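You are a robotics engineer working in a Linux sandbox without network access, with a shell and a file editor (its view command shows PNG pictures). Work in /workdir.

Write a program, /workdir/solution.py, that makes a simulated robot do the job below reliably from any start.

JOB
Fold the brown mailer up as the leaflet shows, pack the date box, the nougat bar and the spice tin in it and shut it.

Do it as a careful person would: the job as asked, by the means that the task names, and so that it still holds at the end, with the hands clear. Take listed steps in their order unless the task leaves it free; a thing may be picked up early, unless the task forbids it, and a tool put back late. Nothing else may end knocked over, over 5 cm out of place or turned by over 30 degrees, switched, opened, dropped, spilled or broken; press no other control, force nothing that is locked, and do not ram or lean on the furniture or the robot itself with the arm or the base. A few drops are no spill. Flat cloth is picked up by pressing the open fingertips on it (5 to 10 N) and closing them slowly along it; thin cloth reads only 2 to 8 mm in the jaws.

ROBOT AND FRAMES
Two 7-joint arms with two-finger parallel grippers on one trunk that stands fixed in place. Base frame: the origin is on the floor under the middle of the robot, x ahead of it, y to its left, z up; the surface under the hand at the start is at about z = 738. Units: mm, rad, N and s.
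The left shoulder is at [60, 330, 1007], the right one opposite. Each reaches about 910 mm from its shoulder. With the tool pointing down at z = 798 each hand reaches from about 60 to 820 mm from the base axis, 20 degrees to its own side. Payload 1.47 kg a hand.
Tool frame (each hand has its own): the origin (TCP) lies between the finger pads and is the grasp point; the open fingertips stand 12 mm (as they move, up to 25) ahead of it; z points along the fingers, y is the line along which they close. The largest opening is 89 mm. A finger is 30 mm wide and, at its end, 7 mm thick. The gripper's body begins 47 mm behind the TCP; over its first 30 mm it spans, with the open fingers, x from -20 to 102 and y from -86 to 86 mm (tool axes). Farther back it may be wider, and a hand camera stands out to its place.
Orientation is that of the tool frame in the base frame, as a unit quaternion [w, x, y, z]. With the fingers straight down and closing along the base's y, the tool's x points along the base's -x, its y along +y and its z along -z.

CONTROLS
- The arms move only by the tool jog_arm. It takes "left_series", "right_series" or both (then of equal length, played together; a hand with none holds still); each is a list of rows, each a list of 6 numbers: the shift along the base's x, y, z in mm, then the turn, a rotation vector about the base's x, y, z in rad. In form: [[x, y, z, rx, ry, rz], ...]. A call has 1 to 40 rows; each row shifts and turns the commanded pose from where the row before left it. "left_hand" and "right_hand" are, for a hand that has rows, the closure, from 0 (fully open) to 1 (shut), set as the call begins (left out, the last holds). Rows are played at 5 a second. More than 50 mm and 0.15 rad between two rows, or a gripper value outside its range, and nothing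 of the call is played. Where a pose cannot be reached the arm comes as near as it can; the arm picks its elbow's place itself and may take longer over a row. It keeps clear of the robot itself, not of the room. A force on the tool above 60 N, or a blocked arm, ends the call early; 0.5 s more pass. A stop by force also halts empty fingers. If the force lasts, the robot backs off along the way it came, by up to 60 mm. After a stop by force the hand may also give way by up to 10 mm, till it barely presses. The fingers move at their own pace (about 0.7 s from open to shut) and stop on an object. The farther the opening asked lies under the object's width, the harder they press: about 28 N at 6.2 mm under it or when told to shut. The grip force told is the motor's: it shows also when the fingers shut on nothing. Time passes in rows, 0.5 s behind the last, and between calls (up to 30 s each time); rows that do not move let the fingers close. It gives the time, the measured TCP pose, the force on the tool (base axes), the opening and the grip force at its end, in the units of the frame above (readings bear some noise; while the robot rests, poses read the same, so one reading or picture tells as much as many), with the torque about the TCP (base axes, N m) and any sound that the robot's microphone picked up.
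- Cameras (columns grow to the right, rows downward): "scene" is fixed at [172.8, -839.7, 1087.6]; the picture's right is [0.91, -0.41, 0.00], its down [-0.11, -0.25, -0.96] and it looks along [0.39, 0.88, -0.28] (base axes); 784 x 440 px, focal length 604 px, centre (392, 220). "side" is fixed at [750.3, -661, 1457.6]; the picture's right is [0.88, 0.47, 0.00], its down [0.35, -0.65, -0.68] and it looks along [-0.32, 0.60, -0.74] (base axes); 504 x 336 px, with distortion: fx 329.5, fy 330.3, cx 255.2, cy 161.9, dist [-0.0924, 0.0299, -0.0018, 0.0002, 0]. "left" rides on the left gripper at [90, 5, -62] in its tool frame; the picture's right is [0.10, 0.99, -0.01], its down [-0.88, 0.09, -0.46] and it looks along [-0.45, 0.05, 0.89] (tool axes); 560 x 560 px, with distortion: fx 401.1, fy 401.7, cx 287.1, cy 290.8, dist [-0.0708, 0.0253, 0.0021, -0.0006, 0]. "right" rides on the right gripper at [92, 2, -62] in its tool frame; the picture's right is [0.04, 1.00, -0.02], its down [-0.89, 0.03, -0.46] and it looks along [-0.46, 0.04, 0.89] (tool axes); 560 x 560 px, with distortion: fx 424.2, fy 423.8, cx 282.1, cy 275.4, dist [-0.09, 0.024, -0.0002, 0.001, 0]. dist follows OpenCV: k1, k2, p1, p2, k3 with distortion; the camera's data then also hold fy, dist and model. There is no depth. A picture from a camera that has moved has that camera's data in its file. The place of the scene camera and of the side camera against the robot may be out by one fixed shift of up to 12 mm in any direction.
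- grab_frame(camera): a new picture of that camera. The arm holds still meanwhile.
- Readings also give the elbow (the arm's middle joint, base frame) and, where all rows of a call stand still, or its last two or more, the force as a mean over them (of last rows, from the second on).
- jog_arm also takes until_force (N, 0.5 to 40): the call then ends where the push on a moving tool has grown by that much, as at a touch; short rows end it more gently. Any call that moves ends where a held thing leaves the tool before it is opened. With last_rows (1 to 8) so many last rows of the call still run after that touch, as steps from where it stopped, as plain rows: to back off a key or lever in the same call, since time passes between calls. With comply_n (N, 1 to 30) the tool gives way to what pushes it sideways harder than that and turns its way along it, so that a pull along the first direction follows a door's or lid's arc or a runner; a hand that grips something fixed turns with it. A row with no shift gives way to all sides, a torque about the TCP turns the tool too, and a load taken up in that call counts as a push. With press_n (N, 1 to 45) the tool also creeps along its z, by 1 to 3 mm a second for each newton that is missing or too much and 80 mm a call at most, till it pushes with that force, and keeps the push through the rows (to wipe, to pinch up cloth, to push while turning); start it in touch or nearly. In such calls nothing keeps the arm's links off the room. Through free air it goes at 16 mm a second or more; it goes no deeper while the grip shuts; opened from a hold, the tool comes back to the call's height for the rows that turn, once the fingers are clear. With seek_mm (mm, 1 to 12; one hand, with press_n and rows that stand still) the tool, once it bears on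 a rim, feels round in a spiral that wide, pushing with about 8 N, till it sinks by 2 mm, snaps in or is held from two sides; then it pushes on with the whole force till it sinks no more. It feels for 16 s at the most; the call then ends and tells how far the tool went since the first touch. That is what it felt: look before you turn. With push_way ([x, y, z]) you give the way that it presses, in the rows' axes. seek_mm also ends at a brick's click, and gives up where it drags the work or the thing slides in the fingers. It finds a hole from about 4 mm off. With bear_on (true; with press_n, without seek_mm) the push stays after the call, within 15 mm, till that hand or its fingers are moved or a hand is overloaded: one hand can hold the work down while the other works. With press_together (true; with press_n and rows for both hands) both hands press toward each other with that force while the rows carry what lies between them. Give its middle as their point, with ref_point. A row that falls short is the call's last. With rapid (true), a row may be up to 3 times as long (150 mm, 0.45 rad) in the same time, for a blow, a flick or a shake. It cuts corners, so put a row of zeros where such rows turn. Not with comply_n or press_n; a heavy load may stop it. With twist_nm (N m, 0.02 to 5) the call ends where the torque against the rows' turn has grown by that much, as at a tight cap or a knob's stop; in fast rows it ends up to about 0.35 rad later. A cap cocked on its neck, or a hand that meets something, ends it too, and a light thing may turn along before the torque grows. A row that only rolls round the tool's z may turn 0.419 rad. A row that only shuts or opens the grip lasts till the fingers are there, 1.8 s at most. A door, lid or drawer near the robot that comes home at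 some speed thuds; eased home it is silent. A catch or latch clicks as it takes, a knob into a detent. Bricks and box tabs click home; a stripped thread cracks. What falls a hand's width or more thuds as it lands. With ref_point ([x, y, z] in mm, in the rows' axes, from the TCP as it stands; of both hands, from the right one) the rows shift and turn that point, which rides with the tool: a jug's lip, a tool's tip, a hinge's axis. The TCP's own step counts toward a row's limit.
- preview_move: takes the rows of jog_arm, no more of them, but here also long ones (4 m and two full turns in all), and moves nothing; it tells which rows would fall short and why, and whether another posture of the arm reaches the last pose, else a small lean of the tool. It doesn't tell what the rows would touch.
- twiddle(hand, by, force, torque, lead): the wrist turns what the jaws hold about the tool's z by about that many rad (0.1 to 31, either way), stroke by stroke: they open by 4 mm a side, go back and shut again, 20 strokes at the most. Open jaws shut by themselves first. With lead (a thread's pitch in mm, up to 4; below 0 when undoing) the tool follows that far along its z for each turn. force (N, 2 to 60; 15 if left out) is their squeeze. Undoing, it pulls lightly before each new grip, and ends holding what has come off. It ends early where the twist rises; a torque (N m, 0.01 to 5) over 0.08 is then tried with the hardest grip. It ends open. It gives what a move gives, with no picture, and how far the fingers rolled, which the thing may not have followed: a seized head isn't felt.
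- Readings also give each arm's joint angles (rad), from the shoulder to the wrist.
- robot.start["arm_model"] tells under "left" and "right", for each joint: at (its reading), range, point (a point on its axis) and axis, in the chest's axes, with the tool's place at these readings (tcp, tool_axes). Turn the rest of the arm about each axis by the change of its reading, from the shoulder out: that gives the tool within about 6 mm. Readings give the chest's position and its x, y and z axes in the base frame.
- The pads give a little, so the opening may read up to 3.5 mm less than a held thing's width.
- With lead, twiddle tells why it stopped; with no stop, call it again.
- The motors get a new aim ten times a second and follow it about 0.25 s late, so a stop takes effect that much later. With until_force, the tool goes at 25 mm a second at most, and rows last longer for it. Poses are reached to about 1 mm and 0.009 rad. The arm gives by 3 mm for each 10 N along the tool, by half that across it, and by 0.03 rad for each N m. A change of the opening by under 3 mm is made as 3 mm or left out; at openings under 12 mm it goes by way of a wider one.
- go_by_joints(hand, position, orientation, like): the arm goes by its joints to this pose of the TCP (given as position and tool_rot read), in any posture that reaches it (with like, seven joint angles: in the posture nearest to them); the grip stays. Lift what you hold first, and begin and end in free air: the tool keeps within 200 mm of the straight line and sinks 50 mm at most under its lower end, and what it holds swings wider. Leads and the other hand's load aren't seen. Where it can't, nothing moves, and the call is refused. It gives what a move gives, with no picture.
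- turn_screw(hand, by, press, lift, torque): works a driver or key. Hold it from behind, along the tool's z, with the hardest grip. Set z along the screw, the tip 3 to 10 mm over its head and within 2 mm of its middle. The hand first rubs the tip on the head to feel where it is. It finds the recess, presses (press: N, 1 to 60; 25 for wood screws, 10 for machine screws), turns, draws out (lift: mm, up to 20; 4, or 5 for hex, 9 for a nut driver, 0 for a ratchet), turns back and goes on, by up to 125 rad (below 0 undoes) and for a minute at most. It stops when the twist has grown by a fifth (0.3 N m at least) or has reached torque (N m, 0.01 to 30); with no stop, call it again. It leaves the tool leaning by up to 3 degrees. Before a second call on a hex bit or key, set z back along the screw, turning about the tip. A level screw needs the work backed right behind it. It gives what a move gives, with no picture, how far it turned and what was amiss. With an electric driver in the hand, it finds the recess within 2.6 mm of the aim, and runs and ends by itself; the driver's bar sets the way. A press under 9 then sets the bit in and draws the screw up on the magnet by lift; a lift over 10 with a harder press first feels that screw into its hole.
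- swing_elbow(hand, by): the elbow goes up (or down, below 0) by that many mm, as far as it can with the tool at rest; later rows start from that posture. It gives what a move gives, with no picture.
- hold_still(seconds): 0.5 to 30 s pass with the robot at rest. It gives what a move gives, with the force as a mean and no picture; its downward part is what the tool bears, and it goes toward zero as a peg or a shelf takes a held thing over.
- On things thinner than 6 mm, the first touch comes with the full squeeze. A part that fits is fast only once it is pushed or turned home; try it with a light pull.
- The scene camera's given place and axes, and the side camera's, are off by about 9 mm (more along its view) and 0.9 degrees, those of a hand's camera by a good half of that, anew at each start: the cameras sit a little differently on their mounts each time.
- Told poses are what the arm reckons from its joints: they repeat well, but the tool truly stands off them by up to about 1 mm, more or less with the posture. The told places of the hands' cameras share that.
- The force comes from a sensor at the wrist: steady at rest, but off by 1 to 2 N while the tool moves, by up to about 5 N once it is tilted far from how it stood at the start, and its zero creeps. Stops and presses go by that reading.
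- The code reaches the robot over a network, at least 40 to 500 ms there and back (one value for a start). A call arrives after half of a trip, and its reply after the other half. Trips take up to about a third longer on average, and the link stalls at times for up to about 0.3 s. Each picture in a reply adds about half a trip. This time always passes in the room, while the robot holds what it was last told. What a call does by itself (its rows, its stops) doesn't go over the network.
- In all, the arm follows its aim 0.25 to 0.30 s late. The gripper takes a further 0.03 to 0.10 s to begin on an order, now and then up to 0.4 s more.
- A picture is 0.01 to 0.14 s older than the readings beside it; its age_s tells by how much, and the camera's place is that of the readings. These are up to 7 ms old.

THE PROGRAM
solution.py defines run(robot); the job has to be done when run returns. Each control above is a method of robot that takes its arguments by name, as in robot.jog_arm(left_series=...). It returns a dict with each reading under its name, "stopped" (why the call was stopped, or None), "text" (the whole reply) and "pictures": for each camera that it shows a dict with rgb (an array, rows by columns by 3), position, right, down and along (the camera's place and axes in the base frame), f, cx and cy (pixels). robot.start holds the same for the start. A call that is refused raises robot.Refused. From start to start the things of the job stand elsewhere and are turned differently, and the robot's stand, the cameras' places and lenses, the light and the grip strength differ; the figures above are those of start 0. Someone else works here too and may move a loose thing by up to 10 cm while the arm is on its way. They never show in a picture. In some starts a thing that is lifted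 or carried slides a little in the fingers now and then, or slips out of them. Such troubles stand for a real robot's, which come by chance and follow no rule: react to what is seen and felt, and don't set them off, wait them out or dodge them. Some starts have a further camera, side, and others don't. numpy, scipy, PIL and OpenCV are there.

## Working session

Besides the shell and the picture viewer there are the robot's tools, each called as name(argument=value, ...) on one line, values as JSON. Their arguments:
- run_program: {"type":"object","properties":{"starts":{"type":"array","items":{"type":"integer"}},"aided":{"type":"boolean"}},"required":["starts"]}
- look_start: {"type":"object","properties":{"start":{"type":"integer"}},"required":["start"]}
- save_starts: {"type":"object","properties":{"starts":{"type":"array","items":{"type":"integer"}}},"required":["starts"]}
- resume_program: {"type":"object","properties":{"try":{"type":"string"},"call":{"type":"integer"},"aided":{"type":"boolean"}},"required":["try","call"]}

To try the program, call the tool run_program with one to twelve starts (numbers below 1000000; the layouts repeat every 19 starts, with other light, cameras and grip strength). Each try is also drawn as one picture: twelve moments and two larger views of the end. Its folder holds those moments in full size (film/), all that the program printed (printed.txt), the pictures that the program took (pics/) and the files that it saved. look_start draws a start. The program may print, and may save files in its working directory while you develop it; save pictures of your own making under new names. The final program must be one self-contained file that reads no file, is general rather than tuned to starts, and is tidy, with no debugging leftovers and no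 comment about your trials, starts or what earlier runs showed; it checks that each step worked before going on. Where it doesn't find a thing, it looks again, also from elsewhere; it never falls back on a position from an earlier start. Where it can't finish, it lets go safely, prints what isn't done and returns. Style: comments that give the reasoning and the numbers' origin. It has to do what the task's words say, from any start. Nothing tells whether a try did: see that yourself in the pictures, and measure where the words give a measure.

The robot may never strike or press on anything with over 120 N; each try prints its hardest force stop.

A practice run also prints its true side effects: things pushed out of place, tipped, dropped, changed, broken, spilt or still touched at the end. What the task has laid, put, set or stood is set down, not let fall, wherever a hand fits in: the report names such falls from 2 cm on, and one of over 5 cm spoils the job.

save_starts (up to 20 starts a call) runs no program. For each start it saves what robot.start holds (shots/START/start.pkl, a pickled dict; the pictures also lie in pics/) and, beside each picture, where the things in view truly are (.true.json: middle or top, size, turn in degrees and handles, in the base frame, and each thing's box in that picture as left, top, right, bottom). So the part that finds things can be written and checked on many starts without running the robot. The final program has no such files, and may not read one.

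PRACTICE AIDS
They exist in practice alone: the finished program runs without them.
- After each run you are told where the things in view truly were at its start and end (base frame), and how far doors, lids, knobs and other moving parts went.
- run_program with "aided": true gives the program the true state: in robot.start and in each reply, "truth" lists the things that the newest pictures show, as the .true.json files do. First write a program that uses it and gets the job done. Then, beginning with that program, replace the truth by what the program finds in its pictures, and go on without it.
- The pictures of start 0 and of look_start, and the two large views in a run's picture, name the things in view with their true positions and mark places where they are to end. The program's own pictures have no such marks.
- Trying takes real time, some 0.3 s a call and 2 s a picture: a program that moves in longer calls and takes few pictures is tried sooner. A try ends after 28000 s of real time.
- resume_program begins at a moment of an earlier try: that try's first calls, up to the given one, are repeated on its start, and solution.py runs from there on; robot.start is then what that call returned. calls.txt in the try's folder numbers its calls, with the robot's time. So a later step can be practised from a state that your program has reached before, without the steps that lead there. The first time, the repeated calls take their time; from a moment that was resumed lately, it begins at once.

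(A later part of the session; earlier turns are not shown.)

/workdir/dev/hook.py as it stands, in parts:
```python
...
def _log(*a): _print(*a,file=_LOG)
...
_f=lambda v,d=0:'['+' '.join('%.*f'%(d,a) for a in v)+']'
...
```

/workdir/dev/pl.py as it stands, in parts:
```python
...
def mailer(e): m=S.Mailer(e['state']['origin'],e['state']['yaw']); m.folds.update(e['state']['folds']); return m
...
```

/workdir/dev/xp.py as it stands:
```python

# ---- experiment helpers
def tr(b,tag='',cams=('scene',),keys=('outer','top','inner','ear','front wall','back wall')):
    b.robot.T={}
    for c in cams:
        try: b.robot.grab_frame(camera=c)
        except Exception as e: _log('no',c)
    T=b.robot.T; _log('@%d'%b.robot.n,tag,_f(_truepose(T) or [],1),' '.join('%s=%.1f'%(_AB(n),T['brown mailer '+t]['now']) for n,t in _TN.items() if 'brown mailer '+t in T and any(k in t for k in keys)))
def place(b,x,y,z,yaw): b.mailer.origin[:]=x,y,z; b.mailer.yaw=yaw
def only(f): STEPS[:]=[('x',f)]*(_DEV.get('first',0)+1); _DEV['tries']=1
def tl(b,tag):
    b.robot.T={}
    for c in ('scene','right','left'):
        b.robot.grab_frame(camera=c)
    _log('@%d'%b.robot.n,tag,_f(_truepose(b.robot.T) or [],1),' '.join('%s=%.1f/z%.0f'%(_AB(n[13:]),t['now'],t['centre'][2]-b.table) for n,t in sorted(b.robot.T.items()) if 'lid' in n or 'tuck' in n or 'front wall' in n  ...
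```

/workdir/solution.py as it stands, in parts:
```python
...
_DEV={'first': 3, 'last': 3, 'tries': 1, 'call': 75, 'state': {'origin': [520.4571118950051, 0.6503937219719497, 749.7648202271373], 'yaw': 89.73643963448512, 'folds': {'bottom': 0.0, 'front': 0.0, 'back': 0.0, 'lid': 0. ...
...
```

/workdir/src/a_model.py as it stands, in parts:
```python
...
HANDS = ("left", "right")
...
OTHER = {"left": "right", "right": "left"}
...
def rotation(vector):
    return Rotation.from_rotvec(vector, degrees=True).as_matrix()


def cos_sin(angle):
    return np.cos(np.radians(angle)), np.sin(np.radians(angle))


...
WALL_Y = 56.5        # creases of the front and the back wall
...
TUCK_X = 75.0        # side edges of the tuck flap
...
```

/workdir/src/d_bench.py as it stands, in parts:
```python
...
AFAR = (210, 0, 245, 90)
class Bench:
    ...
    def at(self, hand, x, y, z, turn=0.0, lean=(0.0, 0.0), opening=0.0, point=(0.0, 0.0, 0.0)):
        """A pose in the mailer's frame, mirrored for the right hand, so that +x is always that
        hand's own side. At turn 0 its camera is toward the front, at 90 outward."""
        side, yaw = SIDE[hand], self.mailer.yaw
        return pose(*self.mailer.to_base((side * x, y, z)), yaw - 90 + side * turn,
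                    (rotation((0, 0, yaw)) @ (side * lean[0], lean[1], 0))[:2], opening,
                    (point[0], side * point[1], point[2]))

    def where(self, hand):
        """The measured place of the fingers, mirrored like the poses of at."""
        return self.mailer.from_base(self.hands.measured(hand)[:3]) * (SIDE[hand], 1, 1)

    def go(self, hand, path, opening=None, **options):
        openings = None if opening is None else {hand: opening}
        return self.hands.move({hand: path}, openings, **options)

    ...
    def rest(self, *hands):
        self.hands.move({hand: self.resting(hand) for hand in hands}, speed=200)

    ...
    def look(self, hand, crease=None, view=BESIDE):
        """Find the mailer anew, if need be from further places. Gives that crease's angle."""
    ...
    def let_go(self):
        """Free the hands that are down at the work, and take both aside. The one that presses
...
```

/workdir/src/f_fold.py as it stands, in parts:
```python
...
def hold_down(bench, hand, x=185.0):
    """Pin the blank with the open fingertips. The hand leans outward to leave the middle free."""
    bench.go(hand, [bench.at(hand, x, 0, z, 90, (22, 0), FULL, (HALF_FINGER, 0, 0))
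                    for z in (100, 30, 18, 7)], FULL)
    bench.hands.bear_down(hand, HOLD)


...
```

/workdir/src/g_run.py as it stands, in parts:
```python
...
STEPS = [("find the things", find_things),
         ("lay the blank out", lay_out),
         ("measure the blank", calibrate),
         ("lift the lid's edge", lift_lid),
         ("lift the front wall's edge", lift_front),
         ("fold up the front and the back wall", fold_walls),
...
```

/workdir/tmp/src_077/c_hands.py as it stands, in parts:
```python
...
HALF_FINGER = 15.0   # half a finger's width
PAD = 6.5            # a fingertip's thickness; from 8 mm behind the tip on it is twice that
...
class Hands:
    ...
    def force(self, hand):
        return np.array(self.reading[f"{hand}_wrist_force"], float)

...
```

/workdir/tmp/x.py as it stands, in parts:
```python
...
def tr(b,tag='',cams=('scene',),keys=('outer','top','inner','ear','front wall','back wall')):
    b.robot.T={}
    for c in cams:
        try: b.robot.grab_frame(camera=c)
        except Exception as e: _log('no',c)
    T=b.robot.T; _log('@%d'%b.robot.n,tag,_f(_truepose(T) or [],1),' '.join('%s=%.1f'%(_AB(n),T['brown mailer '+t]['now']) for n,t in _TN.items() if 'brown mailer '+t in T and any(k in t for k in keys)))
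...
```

resume_program(try="077_start71", call=75, aided=true)

```text
start 71: the program ran to its end; ended at 626 s after 228 calls; force stops 0; side effects: none; picture: runs/084_start71/film.png
truly, at the start (base frame, mm): brown mailer middle [456.0, -60.0, 751.0], turned 12.0 degrees; date box middle [467.0, -348.0, 758.0], turned -21.0 degrees; brown mailer inside top [455.0, -56.0, 752.0], turned 12.0 degrees; nougat bar middle [509.0, 308.0, 757.0], turned 8.0 degrees; spice tin middle [317.0, -236.0, 758.0], turned -60.0 degrees; brown mailer front wall middle [474.0, -143.0, 751.0], turned to 0.0 degrees (shut 90.0, open 0.0); brown mailer left front ear middle [364.0, -166.0, 751.0], turned to -0.0 degrees (shut 90.0, open 0.0); brown mailer right front ear middle [584.0, -119.0, 751.0], turned to -0.0 degrees (shut 90.0, open 0.0); brown mailer left outer wall middle [339.0, -85.0, 751.0], turned to -0.0 degrees (shut 90.0, open 0.0); brown mailer right lid wing middle [519.0, 128.0, 751.0], turned to 0.0 degrees (shut 90.0, open 0.0); brown mailer lid middle [421.0, 106.0, 751.0], turned to -0.0 degrees (shut 90.0, open 0.0); brown mailer left wall top middle [307.0, -92.0, 751.0], turned to -0.0 degrees (shut 90.0, open 0.0); brown mailer tuck flap middle [404.0, 184.0, 751.0], turned to -0.0 degrees (shut 90.0, open 0.0); brown mailer left inner wall middle [276.0, -99.0, 751.0], turned to -0.0 degrees (shut 90.0, open 0.0); brown mailer back wall middle [438.0, 24.0, 751.0], turned to -0.0 degrees (shut 90.0, open 0.0); brown mailer right back ear middle [548.0, 46.0, 751.0], turned to 0.0 degrees (shut 90.0, open 0.0)
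truly, at the end (base frame, mm): brown mailer middle [510.0, 1.0, 751.0], turned 90.0 degrees; date box middle [467.0, -348.0, 758.0], turned -21.0 degrees; brown mailer inside top [506.0, 1.0, 752.0], turned 90.0 degrees; nougat bar middle [509.0, 308.0, 757.0], turned 8.0 degrees; spice tin middle [349.0, -419.0, 758.0], turned -105.0 degrees; brown mailer left inner wall middle [512.0, -184.0, 751.0], turned to -0.0 degrees (shut 90.0, open 0.0); brown mailer right inner wall middle [509.0, 185.0, 751.0], turned to -0.0 degrees (shut 90.0, open 0.0); brown mailer left wall top middle [511.0, -152.0, 751.0], turned to 0.1 degrees (shut 90.0, open 0.0); brown mailer right wall top middle [509.0, 153.0, 751.0], turned to 0.0 degrees (shut 90.0, open 0.0); brown mailer left outer wall middle [511.0, -119.0, 751.0], turned to 0.0 degrees (shut 90.0, open 0.0); brown mailer right outer wall middle [509.0, 121.0, 751.0], turned to 0.0 degrees (shut 90.0, open 0.0); brown mailer left front ear middle [595.0, -111.0, 751.0], turned to 0.0 degrees (shut 90.0, open 0.0); brown mailer right front ear middle [594.0, 114.0, 751.0], turned to 0.0 degrees (shut 90.0, open 0.0); brown mailer left back ear middle [427.0, -112.0, 751.0], turned to 0.0 degrees (shut 90.0, open 0.0); brown mailer right back ear middle [425.0, 112.0, 751.0], turned to 0.0 degrees (shut 90.0, open 0.0); brown mailer front wall middle [596.0, 1.0, 751.0], turned to 0.0 degrees (shut 90.0, open 0.0)
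truly, parts that move: brown mailer front wall turns from 90 (shut) to 0 (open) degrees: 0 at the start, 0 to 0 on the way, 0 at the end; brown mailer left front ear turns from 90 (shut) to 0 (open) degrees: -0 at the start, -0 to -0 on the way, 0 at the end; brown mailer right front ear turns from 90 (shut) to 0 (open) degrees: -0 at the start, -0 to -0 on the way, 0 at the end; brown mailer left outer wall turns from 90 (shut) to 0 (open) degrees: -0 at the start, -0 to 0.1 on the way, 0 at the end; brown mailer right lid wing turns from 90 (shut) to 0 (open) degrees: 0 at the start, 0 to 0 on the way, -0 at the end; brown mailer lid turns from 90 (shut) to 0 (open) degrees: -0 at the start, -0.4 to 6.2 on the way, -0.2 at the end; brown mailer left wall top turns from 90 (shut) to 0 (open) degrees: -0 at the start, -0 to 0.1 on the way, 0.1 at the end; brown mailer tuck flap turns from 90 (shut) to 0 (open) degrees: -0 at the start, -0.4 to 1.1 on the way, 0.1 at the end
The mailer is folded, packed and shut.
```

```bash
cd /workdir && grep -E "RES|##" $(ls -d runs/* | tail -1)/log.txt | cut -c1-170 | head -30
```

```text
@87 RES right into 8 follow 2 dz -0.8 low -1.0 f0 [-8.0 0.2 6.4] f1 [-4.6 0.4 -1.1] z 38.0 [520.2 2.0 88.1] B=8.3
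@106 RES left into 8 follow 2 dz -0.8 low -1.0 f0 [8.4 -0.1 6.2] f1 [5.7 0.5 -0.1] z 38.7 [519.4 0.6 89.6] B=8.4
@125 RES right into 10 follow 0 dz -0.8 low -0.9 f0 [-8.0 0.2 6.3] f1 [-4.4 1.4 -0.2] z 38.5 [519.2 2.0 88.1] B=8.1
@144 RES left into 10 follow 0 dz -0.8 low -1.0 f0 [9.4 1.1 6.8] f1 [4.5 0.9 -0.5] z 38.1 [518.4 1.0 89.8] B=8.2
@163 RES right into 13 follow 0 dz -0.8 low -0.8 f0 [-9.7 1.7 7.8] f1 [-4.9 0.9 -1.0] z 38.5 [517.8 3.0 88.1] B=8.3
@182 RES left into 13 follow 0 dz -0.8 low -1.1 f0 [11.1 2.3 7.7] f1 [5.7 1.6 -0.9] z 38.2 [517.2 0.8 90.0] B=8.3
@201 RES right into 10 follow 3 dz 0.3 low 0.2 f0 [-6.3 1.1 3.3] f1 [-4.1 1.6 -0.3] z 40.1 [516.4 2.6 88.4] B=8.4
@220 RES left into 10 follow 3 dz 0.3 low 0.2 f0 [8.9 1.6 4.3] f1 [5.7 0.9 0.2] z 39.0 [515.4 0.6 90.4] B=8.3
@239 RES right into 13 follow 3 dz -0.8 low -0.9 f0 [-9.9 1.2 8.2] f1 [-5.6 1.3 -0.6] z 38.0 [514.2 3.2 88.1] B=8.2
@258 RES left into 13 follow 3 dz -0.8 low -1.0 f0 [11.8 1.9 8.7] f1 [7.9 1.9 -0.2] z 37.6 [512.4 0.8 90.4] B=8.1
@277 RES right into 6 follow 4 dz -0.8 low -0.8 f0 [-8.1 0.8 6.6] f1 [-4.2 0.3 -1.0] z 39.0 [511.6 2.0 89.0] B=8.2
@296 RES left into 6 follow 4 dz -0.8 low -1.2 f0 [8.1 0.0 7.0] f1 [0.4 -0.1 -0.3] z 40.1 [510.4 0.8 90.4] B=0.2
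## The mailer is folded, packed and shut.
## end t626 real 530 cpu 8
```

```bash
cd /workdir
cat > tmp/x1.py <<'E'
_DEV['fd']=1
def trial(b,hand,into,follow,a0,a1,lean):
    def finger(into, angle, low, lean=0):
        c, s = cos_sin(angle)
        return b.at(hand, TUCK_X - into, WALL_Y + 185 * c, low + 185 * s, -90, (lean,0), point=(HALF_FINGER, 0, 0))
    b.rest(*HANDS); b.look(hand,view=AFAR); hold_down(b,OTHER[hand],x=30); b.look(hand,'back')
    b.go(hand, [b.at(hand, 200, 100, 120, -20)] + [finger(-9, 0, z) for z in (60, 8)], 0)
    b.go(hand, finger(-9, 0, -6), speed=15, until_force=3)
    low=b.where(hand)[2]-0.8
    b.go(hand, [finger(-7, 0, low), finger(into, 0, low)], speed=15)
    b.go(hand, [finger(into+min(a/2,follow), a, low,np.interp(a,[a0,a1],[0,lean])) for a in range(1,21)]); f1=b.hands.force(hand)@rotation((0,0,b.mailer.yaw))
    tr(b,'RES %s into %g+%g lean %g at %g-%g f1 %s z %.1f'%(hand,into,follow,lean,a0,a1,_f(f1,1),b.where(hand)[2]),keys=('back wall',))
    b.go(hand, [finger(into+follow-3,20,low,lean)]*5); f1=b.hands.force(hand)@rotation((0,0,b.mailer.yaw))
    tr(b,'RES     eased %s'%_f(f1,1),keys=('back wall',))
    b.go(hand,[finger(into,8,low,lean),finger(-15,8,low,lean),finger(-55,30,low)]); b.let_go()
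def x(b):
    for v in ((10,5,8,14,30),(10,8,8,20,35),(10,5,4,10,30),(10,8,13,19,30),(13,8,0,1,0)):
        for hand in ('right','left'):
            trial(b,hand,*v)
STEPS[3]=('x',x)
E
cat dev/xp.py tmp/x1.py > tmp/x.py; dev/mk first=3 last=3 tries=1 run=077_start71 extra=tmp/x.py
```

```text
resume at call 75
```

resume_program(try="077_start71", call=75, aided=true)

```text
start 71: the program ran to its end; ended at 586 s after 210 calls; force stops 0; side effects: none; picture: runs/085_start71/film.png
truly, at the start (base frame, mm): brown mailer middle [456.0, -60.0, 751.0], turned 12.0 degrees; date box middle [467.0, -348.0, 758.0], turned -21.0 degrees; brown mailer inside top [455.0, -56.0, 752.0], turned 12.0 degrees; nougat bar middle [509.0, 308.0, 757.0], turned 8.0 degrees; spice tin middle [317.0, -236.0, 758.0], turned -60.0 degrees; brown mailer front wall middle [474.0, -143.0, 751.0], turned to 0.0 degrees (shut 90.0, open 0.0); brown mailer left front ear middle [364.0, -166.0, 751.0], turned to -0.0 degrees (shut 90.0, open 0.0); brown mailer right front ear middle [584.0, -119.0, 751.0], turned to -0.0 degrees (shut 90.0, open 0.0); brown mailer left outer wall middle [339.0, -85.0, 751.0], turned to -0.0 degrees (shut 90.0, open 0.0); brown mailer right lid wing middle [519.0, 128.0, 751.0], turned to 0.0 degrees (shut 90.0, open 0.0); brown mailer lid middle [421.0, 106.0, 751.0], turned to -0.0 degrees (shut 90.0, open 0.0); brown mailer left wall top middle [307.0, -92.0, 751.0], turned to -0.0 degrees (shut 90.0, open 0.0); brown mailer tuck flap middle [404.0, 184.0, 751.0], turned to -0.0 degrees (shut 90.0, open 0.0); brown mailer left inner wall middle [276.0, -99.0, 751.0], turned to -0.0 degrees (shut 90.0, open 0.0); brown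 mailer back wall middle [438.0, 24.0, 751.0], turned to -0.0 degrees (shut 90.0, open 0.0); brown mailer right back ear middle [548.0, 46.0, 751.0], turned to 0.0 degrees (shut 90.0, open 0.0)
truly, at the end (base frame, mm): brown mailer middle [506.0, -1.0, 751.0], turned 90.0 degrees; date box middle [467.0, -348.0, 758.0], turned -21.0 degrees; brown mailer inside top [502.0, -1.0, 752.0], turned 90.0 degrees; nougat bar middle [509.0, 308.0, 757.0], turned 8.0 degrees; spice tin middle [349.0, -419.0, 758.0], turned -105.0 degrees; brown mailer left inner wall middle [506.0, -185.0, 751.0], turned to -0.0 degrees (shut 90.0, open 0.0); brown mailer right inner wall middle [505.0, 184.0, 751.0], turned to -0.0 degrees (shut 90.0, open 0.0); brown mailer left wall top middle [506.0, -153.0, 751.0], turned to 0.1 degrees (shut 90.0, open 0.0); brown mailer right wall top middle [505.0, 152.0, 751.0], turned to 0.0 degrees (shut 90.0, open 0.0); brown mailer left outer wall middle [506.0, -121.0, 751.0], turned to 0.0 degrees (shut 90.0, open 0.0); brown mailer right outer wall middle [505.0, 119.0, 751.0], turned to 0.0 degrees (shut 90.0, open 0.0); brown mailer left front ear middle [590.0, -113.0, 751.0], turned to 0.0 degrees (shut 90.0, open 0.0); brown mailer right front ear middle [590.0, 112.0, 751.0], turned to 0.0 degrees (shut 90.0, open 0.0); brown mailer left back ear middle [422.0, -113.0, 751.0], turned to 0.0 degrees (shut 90.0, open 0.0); brown mailer right back ear middle [421.0, 112.0, 751.0], turned to 0.0 degrees (shut 90.0, open 0.0); brown mailer front wall middle [591.0, 0.0, 751.0], turned to 0.0 degrees (shut 90.0, open 0.0)
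truly, parts that move: brown mailer front wall turns from 90 (shut) to 0 (open) degrees: 0 at the start, 0 to 0 on the way, 0 at the end; brown mailer left front ear turns from 90 (shut) to 0 (open) degrees: -0 at the start, -0 to -0 on the way, 0 at the end; brown mailer right front ear turns from 90 (shut) to 0 (open) degrees: -0 at the start, -0 to -0 on the way, 0 at the end; brown mailer left outer wall turns from 90 (shut) to 0 (open) degrees: -0 at the start, -0 to 0.1 on the way, 0 at the end; brown mailer right lid wing turns from 90 (shut) to 0 (open) degrees: 0 at the start, 0 to 0.6 on the way, 0.5 at the end; brown mailer lid turns from 90 (shut) to 0 (open) degrees: -0 at the start, -1.1 to 9.3 on the way, -0.3 at the end; brown mailer left wall top turns from 90 (shut) to 0 (open) degrees: -0 at the start, -0 to 0.1 on the way, 0.1 at the end; brown mailer tuck flap turns from 90 (shut) to 0 (open) degrees: -0 at the start, -0.4 to 0.3 on the way, -0.4 at the end
The mailer is folded, packed and shut.
```

```bash
cd /workdir && grep -E "RES|##" $(ls -d runs/* | tail -1)/log.txt | cut -c1-170 | head -30
```

```text
@87 RES right into 10+5 lean 30 at 8-14 f1 [0.4 0.1 0.2] z 62.1 [519.4 3.0 87.1] B=0.3
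@89 RES     eased [0.6 0.1 0.0] [519.4 3.0 87.1] B=0.3
@108 RES left into 10+5 lean 30 at 8-14 f1 [-0.1 -0.4 -1.0] z 62.3 [518.2 0.4 89.4] B=0.5
@110 RES     eased [-0.5 -0.4 -0.7] [518.2 0.4 89.4] B=0.5
@129 RES right into 10+8 lean 35 at 8-20 f1 [-4.5 1.0 -1.1] z 60.2 [516.6 3.4 86.5] B=12.2
@131 RES     eased [0.7 0.2 -0.1] [516.6 3.4 86.5] B=0.7
@150 RES left into 10+8 lean 35 at 8-20 f1 [3.7 0.5 -1.7] z 60.2 [514.8 0.2 89.4] B=12.3
@152 RES     eased [-0.4 -0.6 -1.0] [514.8 0.2 89.4] B=0.7
@171 RES right into 10+5 lean 30 at 4-10 f1 [-5.6 1.7 -1.0] z 59.2 [513.4 2.6 87.0] B=12.1
@173 RES     eased [0.5 0.4 -0.1] [513.4 2.8 87.1] B=0.7
@192 RES left into 10+5 lean 30 at 4-10 f1 [5.3 0.5 -2.0] z 60.0 [512.2 0.2 89.4] B=12.5
@194 RES     eased [-0.3 -0.3 -0.9] [512.2 0.2 89.4] B=0.8
@213 RES right into 10+8 lean 30 at 13-19 f1 [1.1 -0.2 -0.4] z 62.2 [511.0 2.6 87.0] B=0.1
@215 RES     eased [1.1 0.0 -0.4] [511.0 2.6 87.0] B=0.1
@234 RES left into 10+8 lean 30 at 13-19 f1 [-0.5 -0.4 -0.9] z 62.3 [509.4 -0.8 90.4] B=0.7
@236 RES     eased [-0.3 -0.3 -0.9] [509.4 -1.0 90.2] B=0.7
@255 RES right into 13+8 lean 0 at 0-1 f1 [0.8 -0.1 -0.7] z 62.4 [507.6 2.6 87.2] B=0.2
@257 RES     eased [1.0 -0.0 -0.5] [507.6 2.6 87.2] B=0.2
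@276 RES left into 13+8 lean 0 at 0-1 f1 [0.1 0.0 0.1] z 62.6 [505.6 -0.4 90.4] B=0.2
@278 RES     eased [-0.2 0.3 0.1] [505.6 -0.4 90.4] B=0.2
## The mailer is folded, packed and shut.
## end t586 real 454 cpu 7
```

```bash
cd /workdir
cat > tmp/x1.py <<'E'
_DEV['fd']=1
def trial(b,hand,into,twist,roll,a):
    def finger(into, angle, low, lean=0):
        c, s = cos_sin(angle)
        return b.at(hand, TUCK_X - into, WALL_Y + 185 * c, low + 185 * s, -90, (lean,0), point=(HALF_FINGER, 0, 0))
    def corner(end, angle, roll, deep=0):
        c, s = cos_sin(angle); r=185+end*PAD+deep/4
        return b.at(hand, TUCK_X - into-1, WALL_Y + r * c, low + r * s, -90+end*twist, (0,roll), point=(HALF_FINGER, end*PAD, -deep))
    b.rest(*HANDS); b.look(hand,view=AFAR); hold_down(b,OTHER[hand],x=30); b.look(hand,'back')
    b.go(hand, [b.at(hand, 200, 100, 120, -20)] + [finger(-9, 0, z) for z in (60, 8)], 0)
    b.go(hand, finger(-9, 0, -6), speed=15, until_force=3)
    low=b.where(hand)[2]-0.4
    deep=2*PAD*np.tan(np.radians(roll+a))
    b.go(hand, [finger(-7, 0, low), finger(into, 0, low)], speed=15)
    b.go(hand, [finger(into,1,low),corner(-1,2,0),corner(-1,a,roll),corner(-1,a,roll),corner(1,a,roll,deep),corner(1,a,roll,deep),corner(1,a,0,deep)])
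    tr(b,'RES %s into %g twist %g roll %g at %g f %s'%(hand,into,twist,roll,a,_f(b.hands.force(hand)@rotation((0,0,b.mailer.yaw)),1)),keys=('back wall',))
    low-=deep
    b.go(hand, [finger(into+1+min((k-a)/2,4),k,low,min(5*(k-a),35)) for k in range(a,22)]); f1=b.hands.force(hand)@rotation((0,0,b.mailer.yaw))
    tr(b,'RES     f1 %s z %.1f'%(_f(f1,1),b.where(hand)[2]),keys=('back wall',))
    b.go(hand, [finger(into+2,21,low,35)]*5); f1=b.hands.force(hand)@rotation((0,0,b.mailer.yaw))
    tr(b,'RES     eased %s'%_f(f1,1),keys=('back wall',))
    b.go(hand,[finger(into,8,low,35),finger(-15,8,low,35),finger(-55,30,low)]); b.let_go()
def x(b):
    for v in ((8,10,25,5),(8,15,25,5),(10,10,25,6),(8,10,32,6)):
        for hand in ('right','left'):
            trial(b,hand,*v)
    _log('RES',_f(b.hands.reading['right_joint angles'],2),_f(b.hands.reading['left_joint angles'],2))
STEPS[3]=('x',x)
E
cat dev/xp.py tmp/x1.py > tmp/x.py; dev/mk first=3 last=3 tries=1 run=077_start71 extra=tmp/x.py
```

```text
resume at call 75
```

resume_program(try="077_start71", call=75, aided=true)

```text
start 71: the program ran to its end; ended at 536 s after 184 calls; force stops 0; side effects: none; picture: runs/086_start71/film.png
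truly, at the start (base frame, mm): brown mailer middle [456.0, -60.0, 751.0], turned 12.0 degrees; date box middle [467.0, -348.0, 758.0], turned -21.0 degrees; brown mailer inside top [455.0, -56.0, 752.0], turned 12.0 degrees; nougat bar middle [509.0, 308.0, 757.0], turned 8.0 degrees; spice tin middle [317.0, -236.0, 758.0], turned -60.0 degrees; brown mailer front wall middle [474.0, -143.0, 751.0], turned to 0.0 degrees (shut 90.0, open 0.0); brown mailer left front ear middle [364.0, -166.0, 751.0], turned to -0.0 degrees (shut 90.0, open 0.0); brown mailer right front ear middle [584.0, -119.0, 751.0], turned to -0.0 degrees (shut 90.0, open 0.0); brown mailer left outer wall middle [339.0, -85.0, 751.0], turned to -0.0 degrees (shut 90.0, open 0.0); brown mailer right lid wing middle [519.0, 128.0, 751.0], turned to 0.0 degrees (shut 90.0, open 0.0); brown mailer lid middle [421.0, 106.0, 751.0], turned to -0.0 degrees (shut 90.0, open 0.0); brown mailer left wall top middle [307.0, -92.0, 751.0], turned to -0.0 degrees (shut 90.0, open 0.0); brown mailer tuck flap middle [404.0, 184.0, 751.0], turned to -0.0 degrees (shut 90.0, open 0.0); brown mailer left inner wall middle [276.0, -99.0, 751.0], turned to -0.0 degrees (shut 90.0, open 0.0); brown mailer back wall middle [438.0, 24.0, 751.0], turned to -0.0 degrees (shut 90.0, open 0.0); brown mailer right back ear middle [548.0, 46.0, 751.0], turned to 0.0 degrees (shut 90.0, open 0.0)
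truly, at the end (base frame, mm): brown mailer middle [514.0, -1.0, 751.0], turned 89.0 degrees; date box middle [467.0, -348.0, 758.0], turned -21.0 degrees; brown mailer inside top [510.0, -1.0, 752.0], turned 89.0 degrees; nougat bar middle [509.0, 308.0, 757.0], turned 8.0 degrees; spice tin middle [349.0, -419.0, 758.0], turned -105.0 degrees; brown mailer left inner wall middle [512.0, -185.0, 751.0], turned to -0.0 degrees (shut 90.0, open 0.0); brown mailer right inner wall middle [516.0, 183.0, 751.0], turned to -0.0 degrees (shut 90.0, open 0.0); brown mailer left wall top middle [512.0, -153.0, 751.0], turned to 0.1 degrees (shut 90.0, open 0.0); brown mailer right wall top middle [516.0, 152.0, 751.0], turned to 0.0 degrees (shut 90.0, open 0.0); brown mailer left outer wall middle [512.0, -121.0, 751.0], turned to 0.0 degrees (shut 90.0, open 0.0); brown mailer right outer wall middle [516.0, 119.0, 751.0], turned to 0.0 degrees (shut 90.0, open 0.0); brown mailer left front ear middle [597.0, -114.0, 751.0], turned to 0.0 degrees (shut 90.0, open 0.0); brown mailer right front ear middle [600.0, 110.0, 751.0], turned to 0.0 degrees (shut 90.0, open 0.0); brown mailer right back ear middle [431.0, 113.0, 751.0], turned to 0.0 degrees (shut 90.0, open 0.0); brown mailer left back ear middle [428.0, -112.0, 751.0], turned to 0.0 degrees (shut 90.0, open 0.0); brown mailer front wall middle [599.0, -2.0, 751.0], turned to 0.0 degrees (shut 90.0, open 0.0)
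truly, parts that move: brown mailer front wall turns from 90 (shut) to 0 (open) degrees: 0 at the start, 0 to 0 on the way, 0 at the end; brown mailer left front ear turns from 90 (shut) to 0 (open) degrees: -0 at the start, -0 to -0 on the way, 0 at the end; brown mailer right front ear turns from 90 (shut) to 0 (open) degrees: -0 at the start, -0 to -0 on the way, 0 at the end; brown mailer left outer wall turns from 90 (shut) to 0 (open) degrees: -0 at the start, -0 to -0 on the way, 0 at the end; brown mailer right lid wing turns from 90 (shut) to 0 (open) degrees: 0 at the start, 0 to 0 on the way, 0 at the end; brown mailer lid turns from 90 (shut) to 0 (open) degrees: -0 at the start, -0 to 0.4 on the way, 0.4 at the end; brown mailer left wall top turns from 90 (shut) to 0 (open) degrees: -0 at the start, -0 to 0.1 on the way, 0.1 at the end; brown mailer tuck flap turns from 90 (shut) to 0 (open) degrees: -0 at the start, -0.1 to 0.2 on the way, 0.1 at the end
The mailer is folded, packed and shut.
```

```bash
cd /workdir && grep -E "RES|##|OOR" $(ls -d runs/* | tail -1)/log.txt | cut -c1-170 | head -34
```

```text
@87 RES right into 8 twist 10 roll 25 at 5 f [0.4 -0.1 0.0] [520.6 1.6 88.4] B=-0.0
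@89 RES     f1 [0.2 0.0 0.0] z 57.4 [520.6 1.6 88.4] B=-0.0
@91 RES     eased [0.4 0.1 0.1] [520.6 1.6 88.4] B=-0.0
@110 RES left into 8 twist 10 roll 25 at 5 f [0.2 0.1 -0.4] [519.6 0.8 89.6] B=-0.0
@112 RES     f1 [-0.3 -1.0 -0.9] z 58.1 [519.6 0.8 89.6] B=-0.0
@114 RES     eased [-0.7 -0.5 -0.9] [519.6 0.8 89.6] B=-0.0
@133 RES right into 8 twist 15 roll 25 at 5 f [0.7 0.2 -0.1] [518.6 1.2 88.4] B=-0.0
@135 RES     f1 [0.8 0.3 0.2] z 58.4 [518.6 1.2 88.4] B=-0.0
@137 RES     eased [0.5 0.0 0.0] [518.6 1.2 88.4] B=-0.0
@156 RES left into 8 twist 15 roll 25 at 5 f [-0.1 -0.0 -0.4] [518.4 0.2 89.6] B=-0.0
@158 RES     f1 [-0.7 -0.1 -1.0] z 57.5 [518.4 0.2 89.6] B=-0.0
@160 RES     eased [-0.4 -0.2 -1.0] [518.4 0.2 89.6] B=-0.0
@179 RES right into 10 twist 10 roll 25 at 6 f [0.4 0.1 0.2] [516.6 1.0 87.8] B=-0.0
@181 RES     f1 [0.6 0.5 -0.1] z 58.2 [516.8 1.0 88.1] B=-0.0
@183 RES     eased [0.8 0.2 -0.2] [516.8 1.0 88.1] B=-0.0
@202 RES left into 10 twist 10 roll 25 at 6 f [0.2 -0.1 0.0] [516.2 -0.2 89.4] B=-0.0
@204 RES     f1 [0.0 -0.3 -0.4] z 57.9 [516.2 -0.2 89.4] B=-0.0
@206 RES     eased [-0.3 -0.4 -0.8] [516.2 -0.2 89.4] B=-0.0
@225 RES right into 8 twist 10 roll 32 at 6 f [0.7 0.3 -0.5] [515.2 1.0 88.1] B=-0.0
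@227 RES     f1 [1.2 0.1 -0.6] z 55.5 [515.2 1.0 88.1] B=-0.0
@229 RES     eased [0.9 0.1 -0.5] [515.2 1.0 88.1] B=-0.0
@248 RES left into 8 twist 10 roll 32 at 6 f [-0.2 0.3 -0.2] [514.2 -0.2 89.4] B=-0.0
@250 RES     f1 [-0.2 -0.5 -0.9] z 55.4 [514.4 -0.2 89.2] B=-0.0
@252 RES     eased [-0.7 -0.1 -0.8] [514.4 -0.2 89.2] B=-0.0
RES [0.14 0.15 0.07 1.99 -0.01 1.01 0.21] [0.13 0.15 0.07 1.99 -0.01 1.01 0.20]
## The mailer is folded, packed and shut.
## end t536 real 418 cpu 5
```

```bash
cd /workdir
cat > tmp/x1.py <<'E'
_DEV['fd']=1
def trial(b,hand,into,follow,k):
    def finger(into, angle, low, lean=0):
        c, s = cos_sin(angle); r=182+k*max(into,0)+3*s
        return b.at(hand, TUCK_X - into, WALL_Y + r * c, low + r * s, -90, (lean,0), point=(HALF_FINGER, 0, 0))
    F=lambda: _f(b.hands.force(hand)@rotation((0,0,b.mailer.yaw)),1)
    b.rest(*HANDS); b.look(hand,view=AFAR); hold_down(b,OTHER[hand],x=30); b.look(hand,'back')
    b.go(hand, [b.at(hand, 200, 100, 120, -20)] + [finger(-9, 0, z) for z in (60, 8)], 0)
    b.go(hand, finger(-9, 0, -6), speed=15, until_force=3)
    low=b.where(hand)[2]-0.8
    b.go(hand, [finger(0, 0, low), finger(into, 0, low)], speed=15)
    b.go(hand, [finger(into+min(a/4,follow), a, low) for a in (1,2,4,7,11,16,20)]); f1=F()
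    tr(b,'RES %s into %g+%g k %g f1 %s z %.1f'%(hand,into,follow,k,f1,b.where(hand)[2]),keys=('back wall',))
    b.go(hand,[finger(into,8,low),finger(-15,8,low),finger(-55,30,low)]); b.let_go()
def x(b):
    for v in ((13,0,.33),(13,0,.2),(13,0,.45),(11,3,.33),(16,0,.33),(10,0,.33)):
        for hand in ('right','left'):
            trial(b,hand,*v)
STEPS[3]=('x',x)
E
cat dev/xp.py tmp/x1.py > tmp/x.py; dev/mk first=3 last=3 tries=1 run=077_start71 extra=tmp/x.py
```

```text
resume at call 75
```

resume_program(try="077_start71", call=75, aided=true)

```text
start 71: the program ran to its end; ended at 621 s after 228 calls; force stops 0; side effects: none; picture: runs/087_start71/film.png
truly, at the start (base frame, mm): brown mailer middle [456.0, -60.0, 751.0], turned 12.0 degrees; date box middle [467.0, -348.0, 758.0], turned -21.0 degrees; brown mailer inside top [455.0, -56.0, 752.0], turned 12.0 degrees; nougat bar middle [509.0, 308.0, 757.0], turned 8.0 degrees; spice tin middle [317.0, -236.0, 758.0], turned -60.0 degrees; brown mailer front wall middle [474.0, -143.0, 751.0], turned to 0.0 degrees (shut 90.0, open 0.0); brown mailer left front ear middle [364.0, -166.0, 751.0], turned to -0.0 degrees (shut 90.0, open 0.0); brown mailer right front ear middle [584.0, -119.0, 751.0], turned to -0.0 degrees (shut 90.0, open 0.0); brown mailer left outer wall middle [339.0, -85.0, 751.0], turned to -0.0 degrees (shut 90.0, open 0.0); brown mailer right lid wing middle [519.0, 128.0, 751.0], turned to 0.0 degrees (shut 90.0, open 0.0); brown mailer lid middle [421.0, 106.0, 751.0], turned to -0.0 degrees (shut 90.0, open 0.0); brown mailer left wall top middle [307.0, -92.0, 751.0], turned to -0.0 degrees (shut 90.0, open 0.0); brown mailer tuck flap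 middle [404.0, 184.0, 751.0], turned to -0.0 degrees (shut 90.0, open 0.0); brown mailer left inner wall middle [276.0, -99.0, 751.0], turned to -0.0 degrees (shut 90.0, open 0.0); brown mailer back wall middle [438.0, 24.0, 751.0], turned to -0.0 degrees (shut 90.0, open 0.0); brown mailer right back ear middle [548.0, 46.0, 751.0], turned to 0.0 degrees (shut 90.0, open 0.0)
truly, at the end (base frame, mm): brown mailer middle [500.0, 0.0, 751.0], turned 90.0 degrees; date box middle [467.0, -348.0, 758.0], turned -21.0 degrees; brown mailer inside top [496.0, 0.0, 752.0], turned 90.0 degrees; nougat bar middle [509.0, 308.0, 757.0], turned 8.0 degrees; spice tin middle [349.0, -419.0, 758.0], turned -105.0 degrees; brown mailer left inner wall middle [500.0, -184.0, 751.0], turned to -0.0 degrees (shut 90.0, open 0.0); brown mailer right inner wall middle [500.0, 184.0, 751.0], turned to -0.0 degrees (shut 90.0, open 0.0); brown mailer left wall top middle [500.0, -152.0, 751.0], turned to 0.1 degrees (shut 90.0, open 0.0); brown mailer right wall top middle [500.0, 152.0, 751.0], turned to 0.0 degrees (shut 90.0, open 0.0); brown mailer left outer wall middle [500.0, -120.0, 751.0], turned to 0.0 degrees (shut 90.0, open 0.0); brown mailer left front ear middle [584.0, -112.0, 751.0], turned to 0.0 degrees (shut 90.0, open 0.0); brown mailer right outer wall middle [500.0, 120.0, 751.0], turned to 0.0 degrees (shut 90.0, open 0.0); brown mailer right front ear middle [584.0, 112.0, 751.0], turned to 0.0 degrees (shut 90.0, open 0.0); brown mailer left back ear middle [416.0, -112.0, 751.0], turned to 0.0 degrees (shut 90.0, open 0.0); brown mailer right back ear middle [416.0, 112.0, 751.0], turned to 0.0 degrees (shut 90.0, open 0.0); brown mailer front wall middle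 [585.0, 0.0, 751.0], turned to 0.0 degrees (shut 90.0, open 0.0)
truly, parts that move: brown mailer front wall turns from 90 (shut) to 0 (open) degrees: 0 at the start, 0 to 0 on the way, 0 at the end; brown mailer left front ear turns from 90 (shut) to 0 (open) degrees: -0 at the start, -0 to -0 on the way, 0 at the end; brown mailer right front ear turns from 90 (shut) to 0 (open) degrees: -0 at the start, -0 to -0 on the way, 0 at the end; brown mailer left outer wall turns from 90 (shut) to 0 (open) degrees: -0 at the start, -0 to 0.1 on the way, 0 at the end; brown mailer right lid wing turns from 90 (shut) to 0 (open) degrees: 0 at the start, 0 to 0.6 on the way, 0.6 at the end; brown mailer lid turns from 90 (shut) to 0 (open) degrees: -0 at the start, -1.2 to 9.2 on the way, -0.2 at the end; brown mailer left wall top turns from 90 (shut) to 0 (open) degrees: -0 at the start, -0 to 0.1 on the way, 0.1 at the end; brown mailer tuck flap turns from 90 (shut) to 0 (open) degrees: -0 at the start, -0.2 to 1.2 on the way, 0.2 at the end
The mailer is folded, packed and shut.
```

```bash
cd /workdir && grep -E "RES|##|OOR" $(ls -d runs/* | tail -1)/log.txt | cut -c1-170 | head -34
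```

```text
@87 RES right into 13+0 k 0.33 f1 [-5.0 0.1 -0.1] z 60.5 [519.2 2.2 87.5] B=13.0
@106 RES left into 13+0 k 0.33 f1 [5.0 -0.1 -0.2] z 60.6 [517.6 0.4 89.6] B=13.3
@125 RES right into 13+0 k 0.2 f1 [0.6 -0.2 -0.2] z 62.9 [516.6 2.4 87.7] B=0.1
@144 RES left into 13+0 k 0.2 f1 [5.9 -0.6 -0.2] z 59.7 [515.4 0.0 89.8] B=13.2
@163 RES right into 13+0 k 0.45 f1 [0.6 -0.1 0.2] z 63.8 [513.4 2.0 87.8] B=0.8
@182 RES left into 13+0 k 0.45 f1 [0.3 0.4 -0.3] z 63.6 [510.8 0.0 90.0] B=0.1
@201 RES right into 11+3 k 0.33 f1 [0.7 0.2 -0.3] z 63.3 [509.2 1.8 88.1] B=0.2
@220 RES left into 11+3 k 0.33 f1 [0.3 0.0 -0.1] z 62.1 [507.4 -0.6 90.4] B=0.7
@239 RES right into 16+0 k 0.33 f1 [-4.7 1.2 -1.9] z 61.1 [504.8 1.6 87.5] B=13.4
@258 RES left into 16+0 k 0.33 f1 [-0.0 0.5 -0.2] z 63.2 [502.2 -0.2 90.0] B=0.7
@277 RES right into 10+0 k 0.33 f1 [1.1 -0.0 -0.9] z 62.7 [501.2 1.4 88.7] B=0.7
@296 RES left into 10+0 k 0.33 f1 [0.1 -0.1 -0.3] z 62.4 [500.2 0.0 90.0] B=0.1
## The mailer is folded, packed and shut.
## end t621 real 483 cpu 7
```

```bash
cd /workdir
cat dev/pl.py; sed -n '/^def slide_blank/,/^def calibrate/p' src/e_goods.py; grep -n "^def \|^class " src/e_goods.py
```

```text
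"""load pictures of a run"""
import pickle,glob,cv2,numpy as np,sys,types
S=types.ModuleType('S'); exec(compile(''.join(open(f).read() for f in sorted(glob.glob('/workdir/src/*.py'))),'solution','exec'),S.__dict__)
from mont import mont
def load(pat):
    out=[]
    for d in sorted(glob.glob('/workdir/runs/'+pat+('' if '_' in pat else '*'))):
        try: L=pickle.load(open(d+'/pics.pkl','rb'))
        except Exception: continue
        fs=sorted(glob.glob(d+'/pics/*.png'),key=lambda f:int(f.split('/')[-1].split('_')[0]))[-len(L):]
        for e,f in zip(L,fs):
            assert f.endswith(e['cam']+'.png'),(f,e['cam']); e['file']=f; e['run']=d.split('/')[-1]; e['T']={t['name']:t for t in e['truth'] or []}; out.append(e)
    return out
def img(e): return cv2.imread(e['file'])
def pic(e,mount=None): return S.Picture(dict(e['data'],rgb=img(e)[...,::-1]),np.array(e['state']['mounts'][e['cam']]) if mount is None else mount)
def mailer(e): m=S.Mailer(e['state']['origin'],e['state']['yaw']); m.folds.update(e['state']['folds']); return m
def tag(e,im=None):
    im=img(e) if im is None else im; cv2.putText(im,'%s #%d %s'%(e['run'],e['n'],e['who'].split(':')[0]),(4,22),0,.7,(0,255,255),2); return im
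if __name__=='__main__':
    L=load(sys.argv[1]); ns=sys.argv[4:]
    mont([tag(e) for e in L if not ns or str(e['n']) in ns or any(not n.isdigit() and n in e['who'] for n in ns)],'/workdir/tmp/m.png',int(sys.argv[2]),int(sys.argv[3]))
def slide_blank(bench):
    """A fingertip in each of two opposite nooks cages the blank, so it follows the hands however
    well it slides on the table."""
    def fingers(hand, mailer, gap, z):
        return in_nook(mailer, nooks[hand], turns[hand], gap, z)

    nooks, stages = next_stroke(bench.mailer)
    turns = {hand: half_turns(hand, nooks[hand], stages) for hand in HANDS}
    pictures = bench.view({hand: fingers(hand, bench.mailer, 14, 130) for hand in HANDS})
    if fit_mailer(bench.mailer, pictures, tolerance=8) < 0.4:
        return   # it was moved meanwhile, and the next survey tells where to
    bench.hands.move({hand: [fingers(hand, bench.mailer, 14, z) for z in (60, 30, 8)]
                      for hand in HANDS}, dict.fromkeys(HANDS, 0))
    # Where the nook lies beyond the table's edge, the finger meets nothing.
    level = dict.fromkeys(HANDS, 0.2)
    for hand in HANDS:
        if bench.go(hand, fingers(hand, bench.mailer, 14, -5), speed=15, until_force=3):
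            level[hand] = bench.where(hand)[2] - 0.4
        bench.hands.resync(hand)
    if max(level.values()) < 8:
        bench.hands.move({hand: [fingers(hand, bench.mailer, gap, level[hand]) for gap in (14, 0)]
                          for hand in HANDS}, speed=30)
        bench.hands.move({hand: [fingers(hand, stage, 0, level[hand]) for stage in stages]
                          + [fingers(hand, stages[-1], gap, level[hand]) for gap in (0, 3, 6)]
                          for hand in HANDS}, until_force=15)
    bench.hands.move({hand: raised(bench.hands.aim[hand], 100) for hand in HANDS})


def feel_height(bench):
    """Set the open fingers on the blank's middle, to learn how high the table is."""
    pivot = bench.mailer.to_base(PIVOT)
    hand = "left" if pivot[1] > 0 else "right"
    on = pose(*pivot, SIDE[hand] * 90, opening=FULL)
    bench.hands.move({hand: raised(on, 150), OTHER[hand]: aside(bench, OTHER[hand])},
                     dict.fromkeys(HANDS, FULL), speed=220)
    bench.go(hand, raised(on, 35))
    if not bench.go(hand, raised(on, -25), until_force=4):
        raise Setback("the fingers didn't meet the blank")
    bench.mailer.origin[2] += bench.where(hand)[2] - CARD
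    bench.hands.lift(hand, 120)


def calibrate(bench):
10:def outline(good, margin=0.0):
17:def choose_grip(bench, name):
43:def holds(bench, hand):
48:def close_gently(bench, hand, name):
63:def look_closely(bench, hand, name, above):
73:def take_hold(bench, name):
108:def carry(bench, hand, path, speed):
114:def put_down(bench, hand, place, highest, play=9.0):
125:def picked_up(bench, name):
155:def covered(polygons):
163:def distance(cells, places):
169:def route(mailer):
181:def swept(mailer):
189:def free_place(bench, name, hand):
210:def set_aside(bench, name):
225:def aside(bench, hand):
230:def in_nook(mailer, nook, turn=0, gap=0.0, z=0.0):
237:def next_stroke(mailer):
258:def half_turns(hand, nook, stages):
270:def slide_blank(bench):
298:def feel_height(bench):
312:def calibrate(bench):
326:def find_things(bench):
332:def lay_out(bench):
```

```bash
cd /workdir && sed -n 140,269p src/e_goods.py; sed -n 312,350p src/e_goods.py
```

```text
        raise


# ---------------------------------------------------------------------------------------------
# Laying the work out

CELL = 5.0   # the table is mapped in cells this wide
CORNER = np.array([150.0, -750.0])
CELLS = CORNER + CELL * np.stack(np.meshgrid(np.arange(170), np.arange(300)), -1)
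# Where the hands come low beside the mailer while they fold it at the spot.
ELBOW_ROOM = [(355, 215), (515, 285), (675, 215), (675, -215), (515, -285), (355, -215)]
# Inner corners of the blank's outline: between the ears and the side flaps, and behind the wings.
NOOKS = np.array(rectangle(-140, 140, -58.5, 58.5) + [(WING_X, 217.5), (-WING_X, 217.5)])


def covered(polygons):
    """A map of the cells within these polygons."""
    cells = np.zeros(CELLS.shape[:2], np.uint8)
    for polygon in polygons:
        cv2.fillPoly(cells, [np.round((polygon - CORNER) / CELL).astype(np.int32)], 1)
    return cells > 0


def distance(cells, places):
    """How far each of the places is from the nearest marked cell."""
    index = np.moveaxis((places - CORNER) / CELL, -1, 0)[::-1]
    return map_coordinates(distance_transform_edt(~cells) * CELL, index, order=1)


def route(mailer):
    """The blank on its way to the spot. It is slid first and turned there, because there its
    circle is clear of the robot and of the leaflet."""
    start = mailer.to_base(PIVOT)
    end = Mailer(SPOT + (0, 0, start[2]), SPOT_YAW).to_base(PIVOT)
    stages = [(pivot, mailer.yaw)
              for pivot in np.linspace(start, end, int(np.linalg.norm(end - start) / 15) + 2)]
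    stages += [(end, yaw)
               for yaw in np.linspace(mailer.yaw, SPOT_YAW, int(abs(SPOT_YAW - mailer.yaw) / 5) + 2)]
    return [Mailer(pivot - rotation((0, 0, yaw)) @ PIVOT, yaw) for pivot, yaw in stages]


def swept(mailer):
    """The cells that the blank, or a finger in one of its nooks, passes on that way."""
    shapes = [panel.outline for panel in PANELS.values()]
    shapes += [nook + np.sign(nook) * np.array(rectangle(0, 44, 0, 44)) for nook in NOOKS]
    return covered(stage.to_base(np.insert(shape, 2, 0, axis=1))[:, :2]
                   for stage in route(mailer) for shape in shapes)


def free_place(bench, name, hand):
    """A place for a good on the bare table, out of the way and within that hand's easy reach."""
    good = bench.goods[name]
    table = binary_closing(bench.bare(CELLS) | covered([outline(good, 20)]), iterations=2)
    taken = (~table | swept(bench.mailer) | covered([ELBOW_ROOM])
             | covered(outline(other, 20) for other in bench.goods.values() if other is not good))
    places = CELLS[::2, ::2].reshape(-1, 2)
    radius = np.linalg.norm(places - SHOULDER[hand][:2], axis=1)
    places = places[(radius > 300) & (radius < 660) & (SIDE[hand] * places[:, 1] > 230)]
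    options = []
    for yaw in (0, 45, 90, 135):
        rim = outline(good._replace(centre=0, yaw=yaw))
        room = distance(taken, places[:, None] + rim).min(1)
        worth = np.minimum(room, 30) - np.linalg.norm(places - good.centre, axis=1) / 50
        options.append((worth.max(), room[worth.argmax()], yaw, *places[worth.argmax()]))
    _, room, yaw, *centre = max(options)
    if room < 10:
        raise Setback(f"there is no free place for the {name}")
    return good._replace(centre=np.array(centre), yaw=yaw)


def set_aside(bench, name):
    free_place(bench, name, choose_grip(bench, name)[0])   # pick nothing up without a place for it
    with picked_up(bench, name) as hand:
        good = free_place(bench, name, hand)
        lifted = bench.hands.aim[hand]
        middle = bearing(hand, good.centre)
        turn = nearest(good.yaw, np.clip(lifted[3], middle - 55, middle + 55), 180)
        lean = rotation((0, 0, turn - lifted[3]))[:2, :2] @ lifted[4:6]
        over = np.r_[good.centre, lifted[2], turn, lean, lifted[6:]]
        carry(bench, hand, over, 120)
        put_down(bench, hand, raised(over, -30), 12)
    bench.goods[name] = good
    bench.go(hand, raised(over, 90))


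def aside(bench, hand):
    """A pose from which a hand sees the middle of the table without being in the other's way."""
    return pose(500, SIDE[hand] * 260, bench.table + 330, SIDE[hand] * 90)


def in_nook(mailer, nook, turn=0, gap=0.0, z=0.0):
    """Shut fingertips in a nook of the blank, turned against it by some half turns. It is always
    their narrow side that faces the ear, because a finger's broad back rides up on an ear."""
    off = np.sign(nook) * (HALF_FINGER + gap, PAD + gap)
    return pose(*mailer.to_base(np.r_[nook + off, z]), mailer.yaw + turn)


def next_stroke(mailer):
    """The two opposite nooks by which the hands take the blank farthest along its route, and
    that part of the route. The left hand stays left of the right one, so the arms never cross.
    The nooks behind the wings swing out over the table's edge, so they are the last resort."""
    whole, options = route(mailer), []
    for choice in (NOOKS[:4], NOOKS):
        for nooks in (pair for pair in product(choice, choice) if all(pair[0] * pair[1] < 0)):
            stages = []
            for stage in whole:
                left, right = (in_nook(stage, nook, gap=14) for nook in nooks)
                needed = max(stretch("left", left), stretch("right", right))
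                if needed > REACH or left[1] - right[1] < 120:
                    break
                stages.append(stage)
            options.append((len(stages) - needed / 1000, dict(zip(HANDS, nooks)), stages))
        _, nooks, stages = max(options, key=lambda option: option[0])
        if len(stages) > 2:
            return nooks, stages
    raise Setback("the blank is out of reach")


def half_turns(hand, nook, stages):
    """The turn of the fingers in a nook that keeps the wrist within its range, and the camera,
    which sticks out by 112 mm, farthest from the leaflet ahead and the robot behind."""
    def awkward(turn):
        poses = [in_nook(stage, nook, turn) for stage in stages]
        return (max(168, *(abs(p[3] - bearing(hand, p)) for p in poses)),
                max(150, *(abs(p[0] + 112 * cos_sin(p[3])[0] - 480) for p in poses)),
                abs(poses[0][3] - SIDE[hand] * 90))

    return min(range(-540, 361, 180), key=awkward)


def calibrate(bench):
    """The cameras' told places are some 5 mm out, and the folds need about 2. The flat blank,
    seen from three sides and heights, is the target that shows how each camera really sits."""
    feel_height(bench)
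    pictures = []
    middle = np.clip(bench.mailer.to_base(PIVOT)[1], -60, 60)
    for x, y, z, turn in ((450, 150, 300, -165), (570, 150, 260, -15), (490, 130, 190, 90)):
        pictures += bench.view({hand: pose(x, middle + side * y, bench.table + z, side * turn)
                                for hand, side in SIDE.items()})
    search_mailer(bench.mailer, pictures, (120, 120), 40)
    if fit_mailer(bench.mailer, pictures, mounts=list(bench.mounts.values())) < 0.4:
        raise Setback("the blank's edges don't show well enough")


def find_things(bench):
    bench.unwind()
    bench.survey(blank=True)
    calibrate(bench)


def lay_out(bench):
    """Set aside the goods that are in the way or hard to reach, and bring the blank to the spot."""
    for _ in range(8):
        bench.survey(blank=True)
        placed = (np.linalg.norm((bench.mailer.origin - SPOT)[:2]) < 14
                  and abs(bench.mailer.yaw - SPOT_YAW) < 7)
        needed = swept(bench.mailer) | covered([ELBOW_ROOM] * int(placed))
        in_the_way = [name for name, good in bench.goods.items()
                      if distance(needed, outline(good)).min() < (1 if placed else 12)
                      or placed and choose_grip(bench, name)[1][4:6].any()]
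        for name in in_the_way:
            bench.hands.move({hand: aside(bench, hand) for hand in HANDS}, speed=220)
            set_aside(bench, name)
        if not in_the_way:
            if placed:
                return
            slide_blank(bench)
    raise Setback("the blank doesn't come to lie free at the spot")
```

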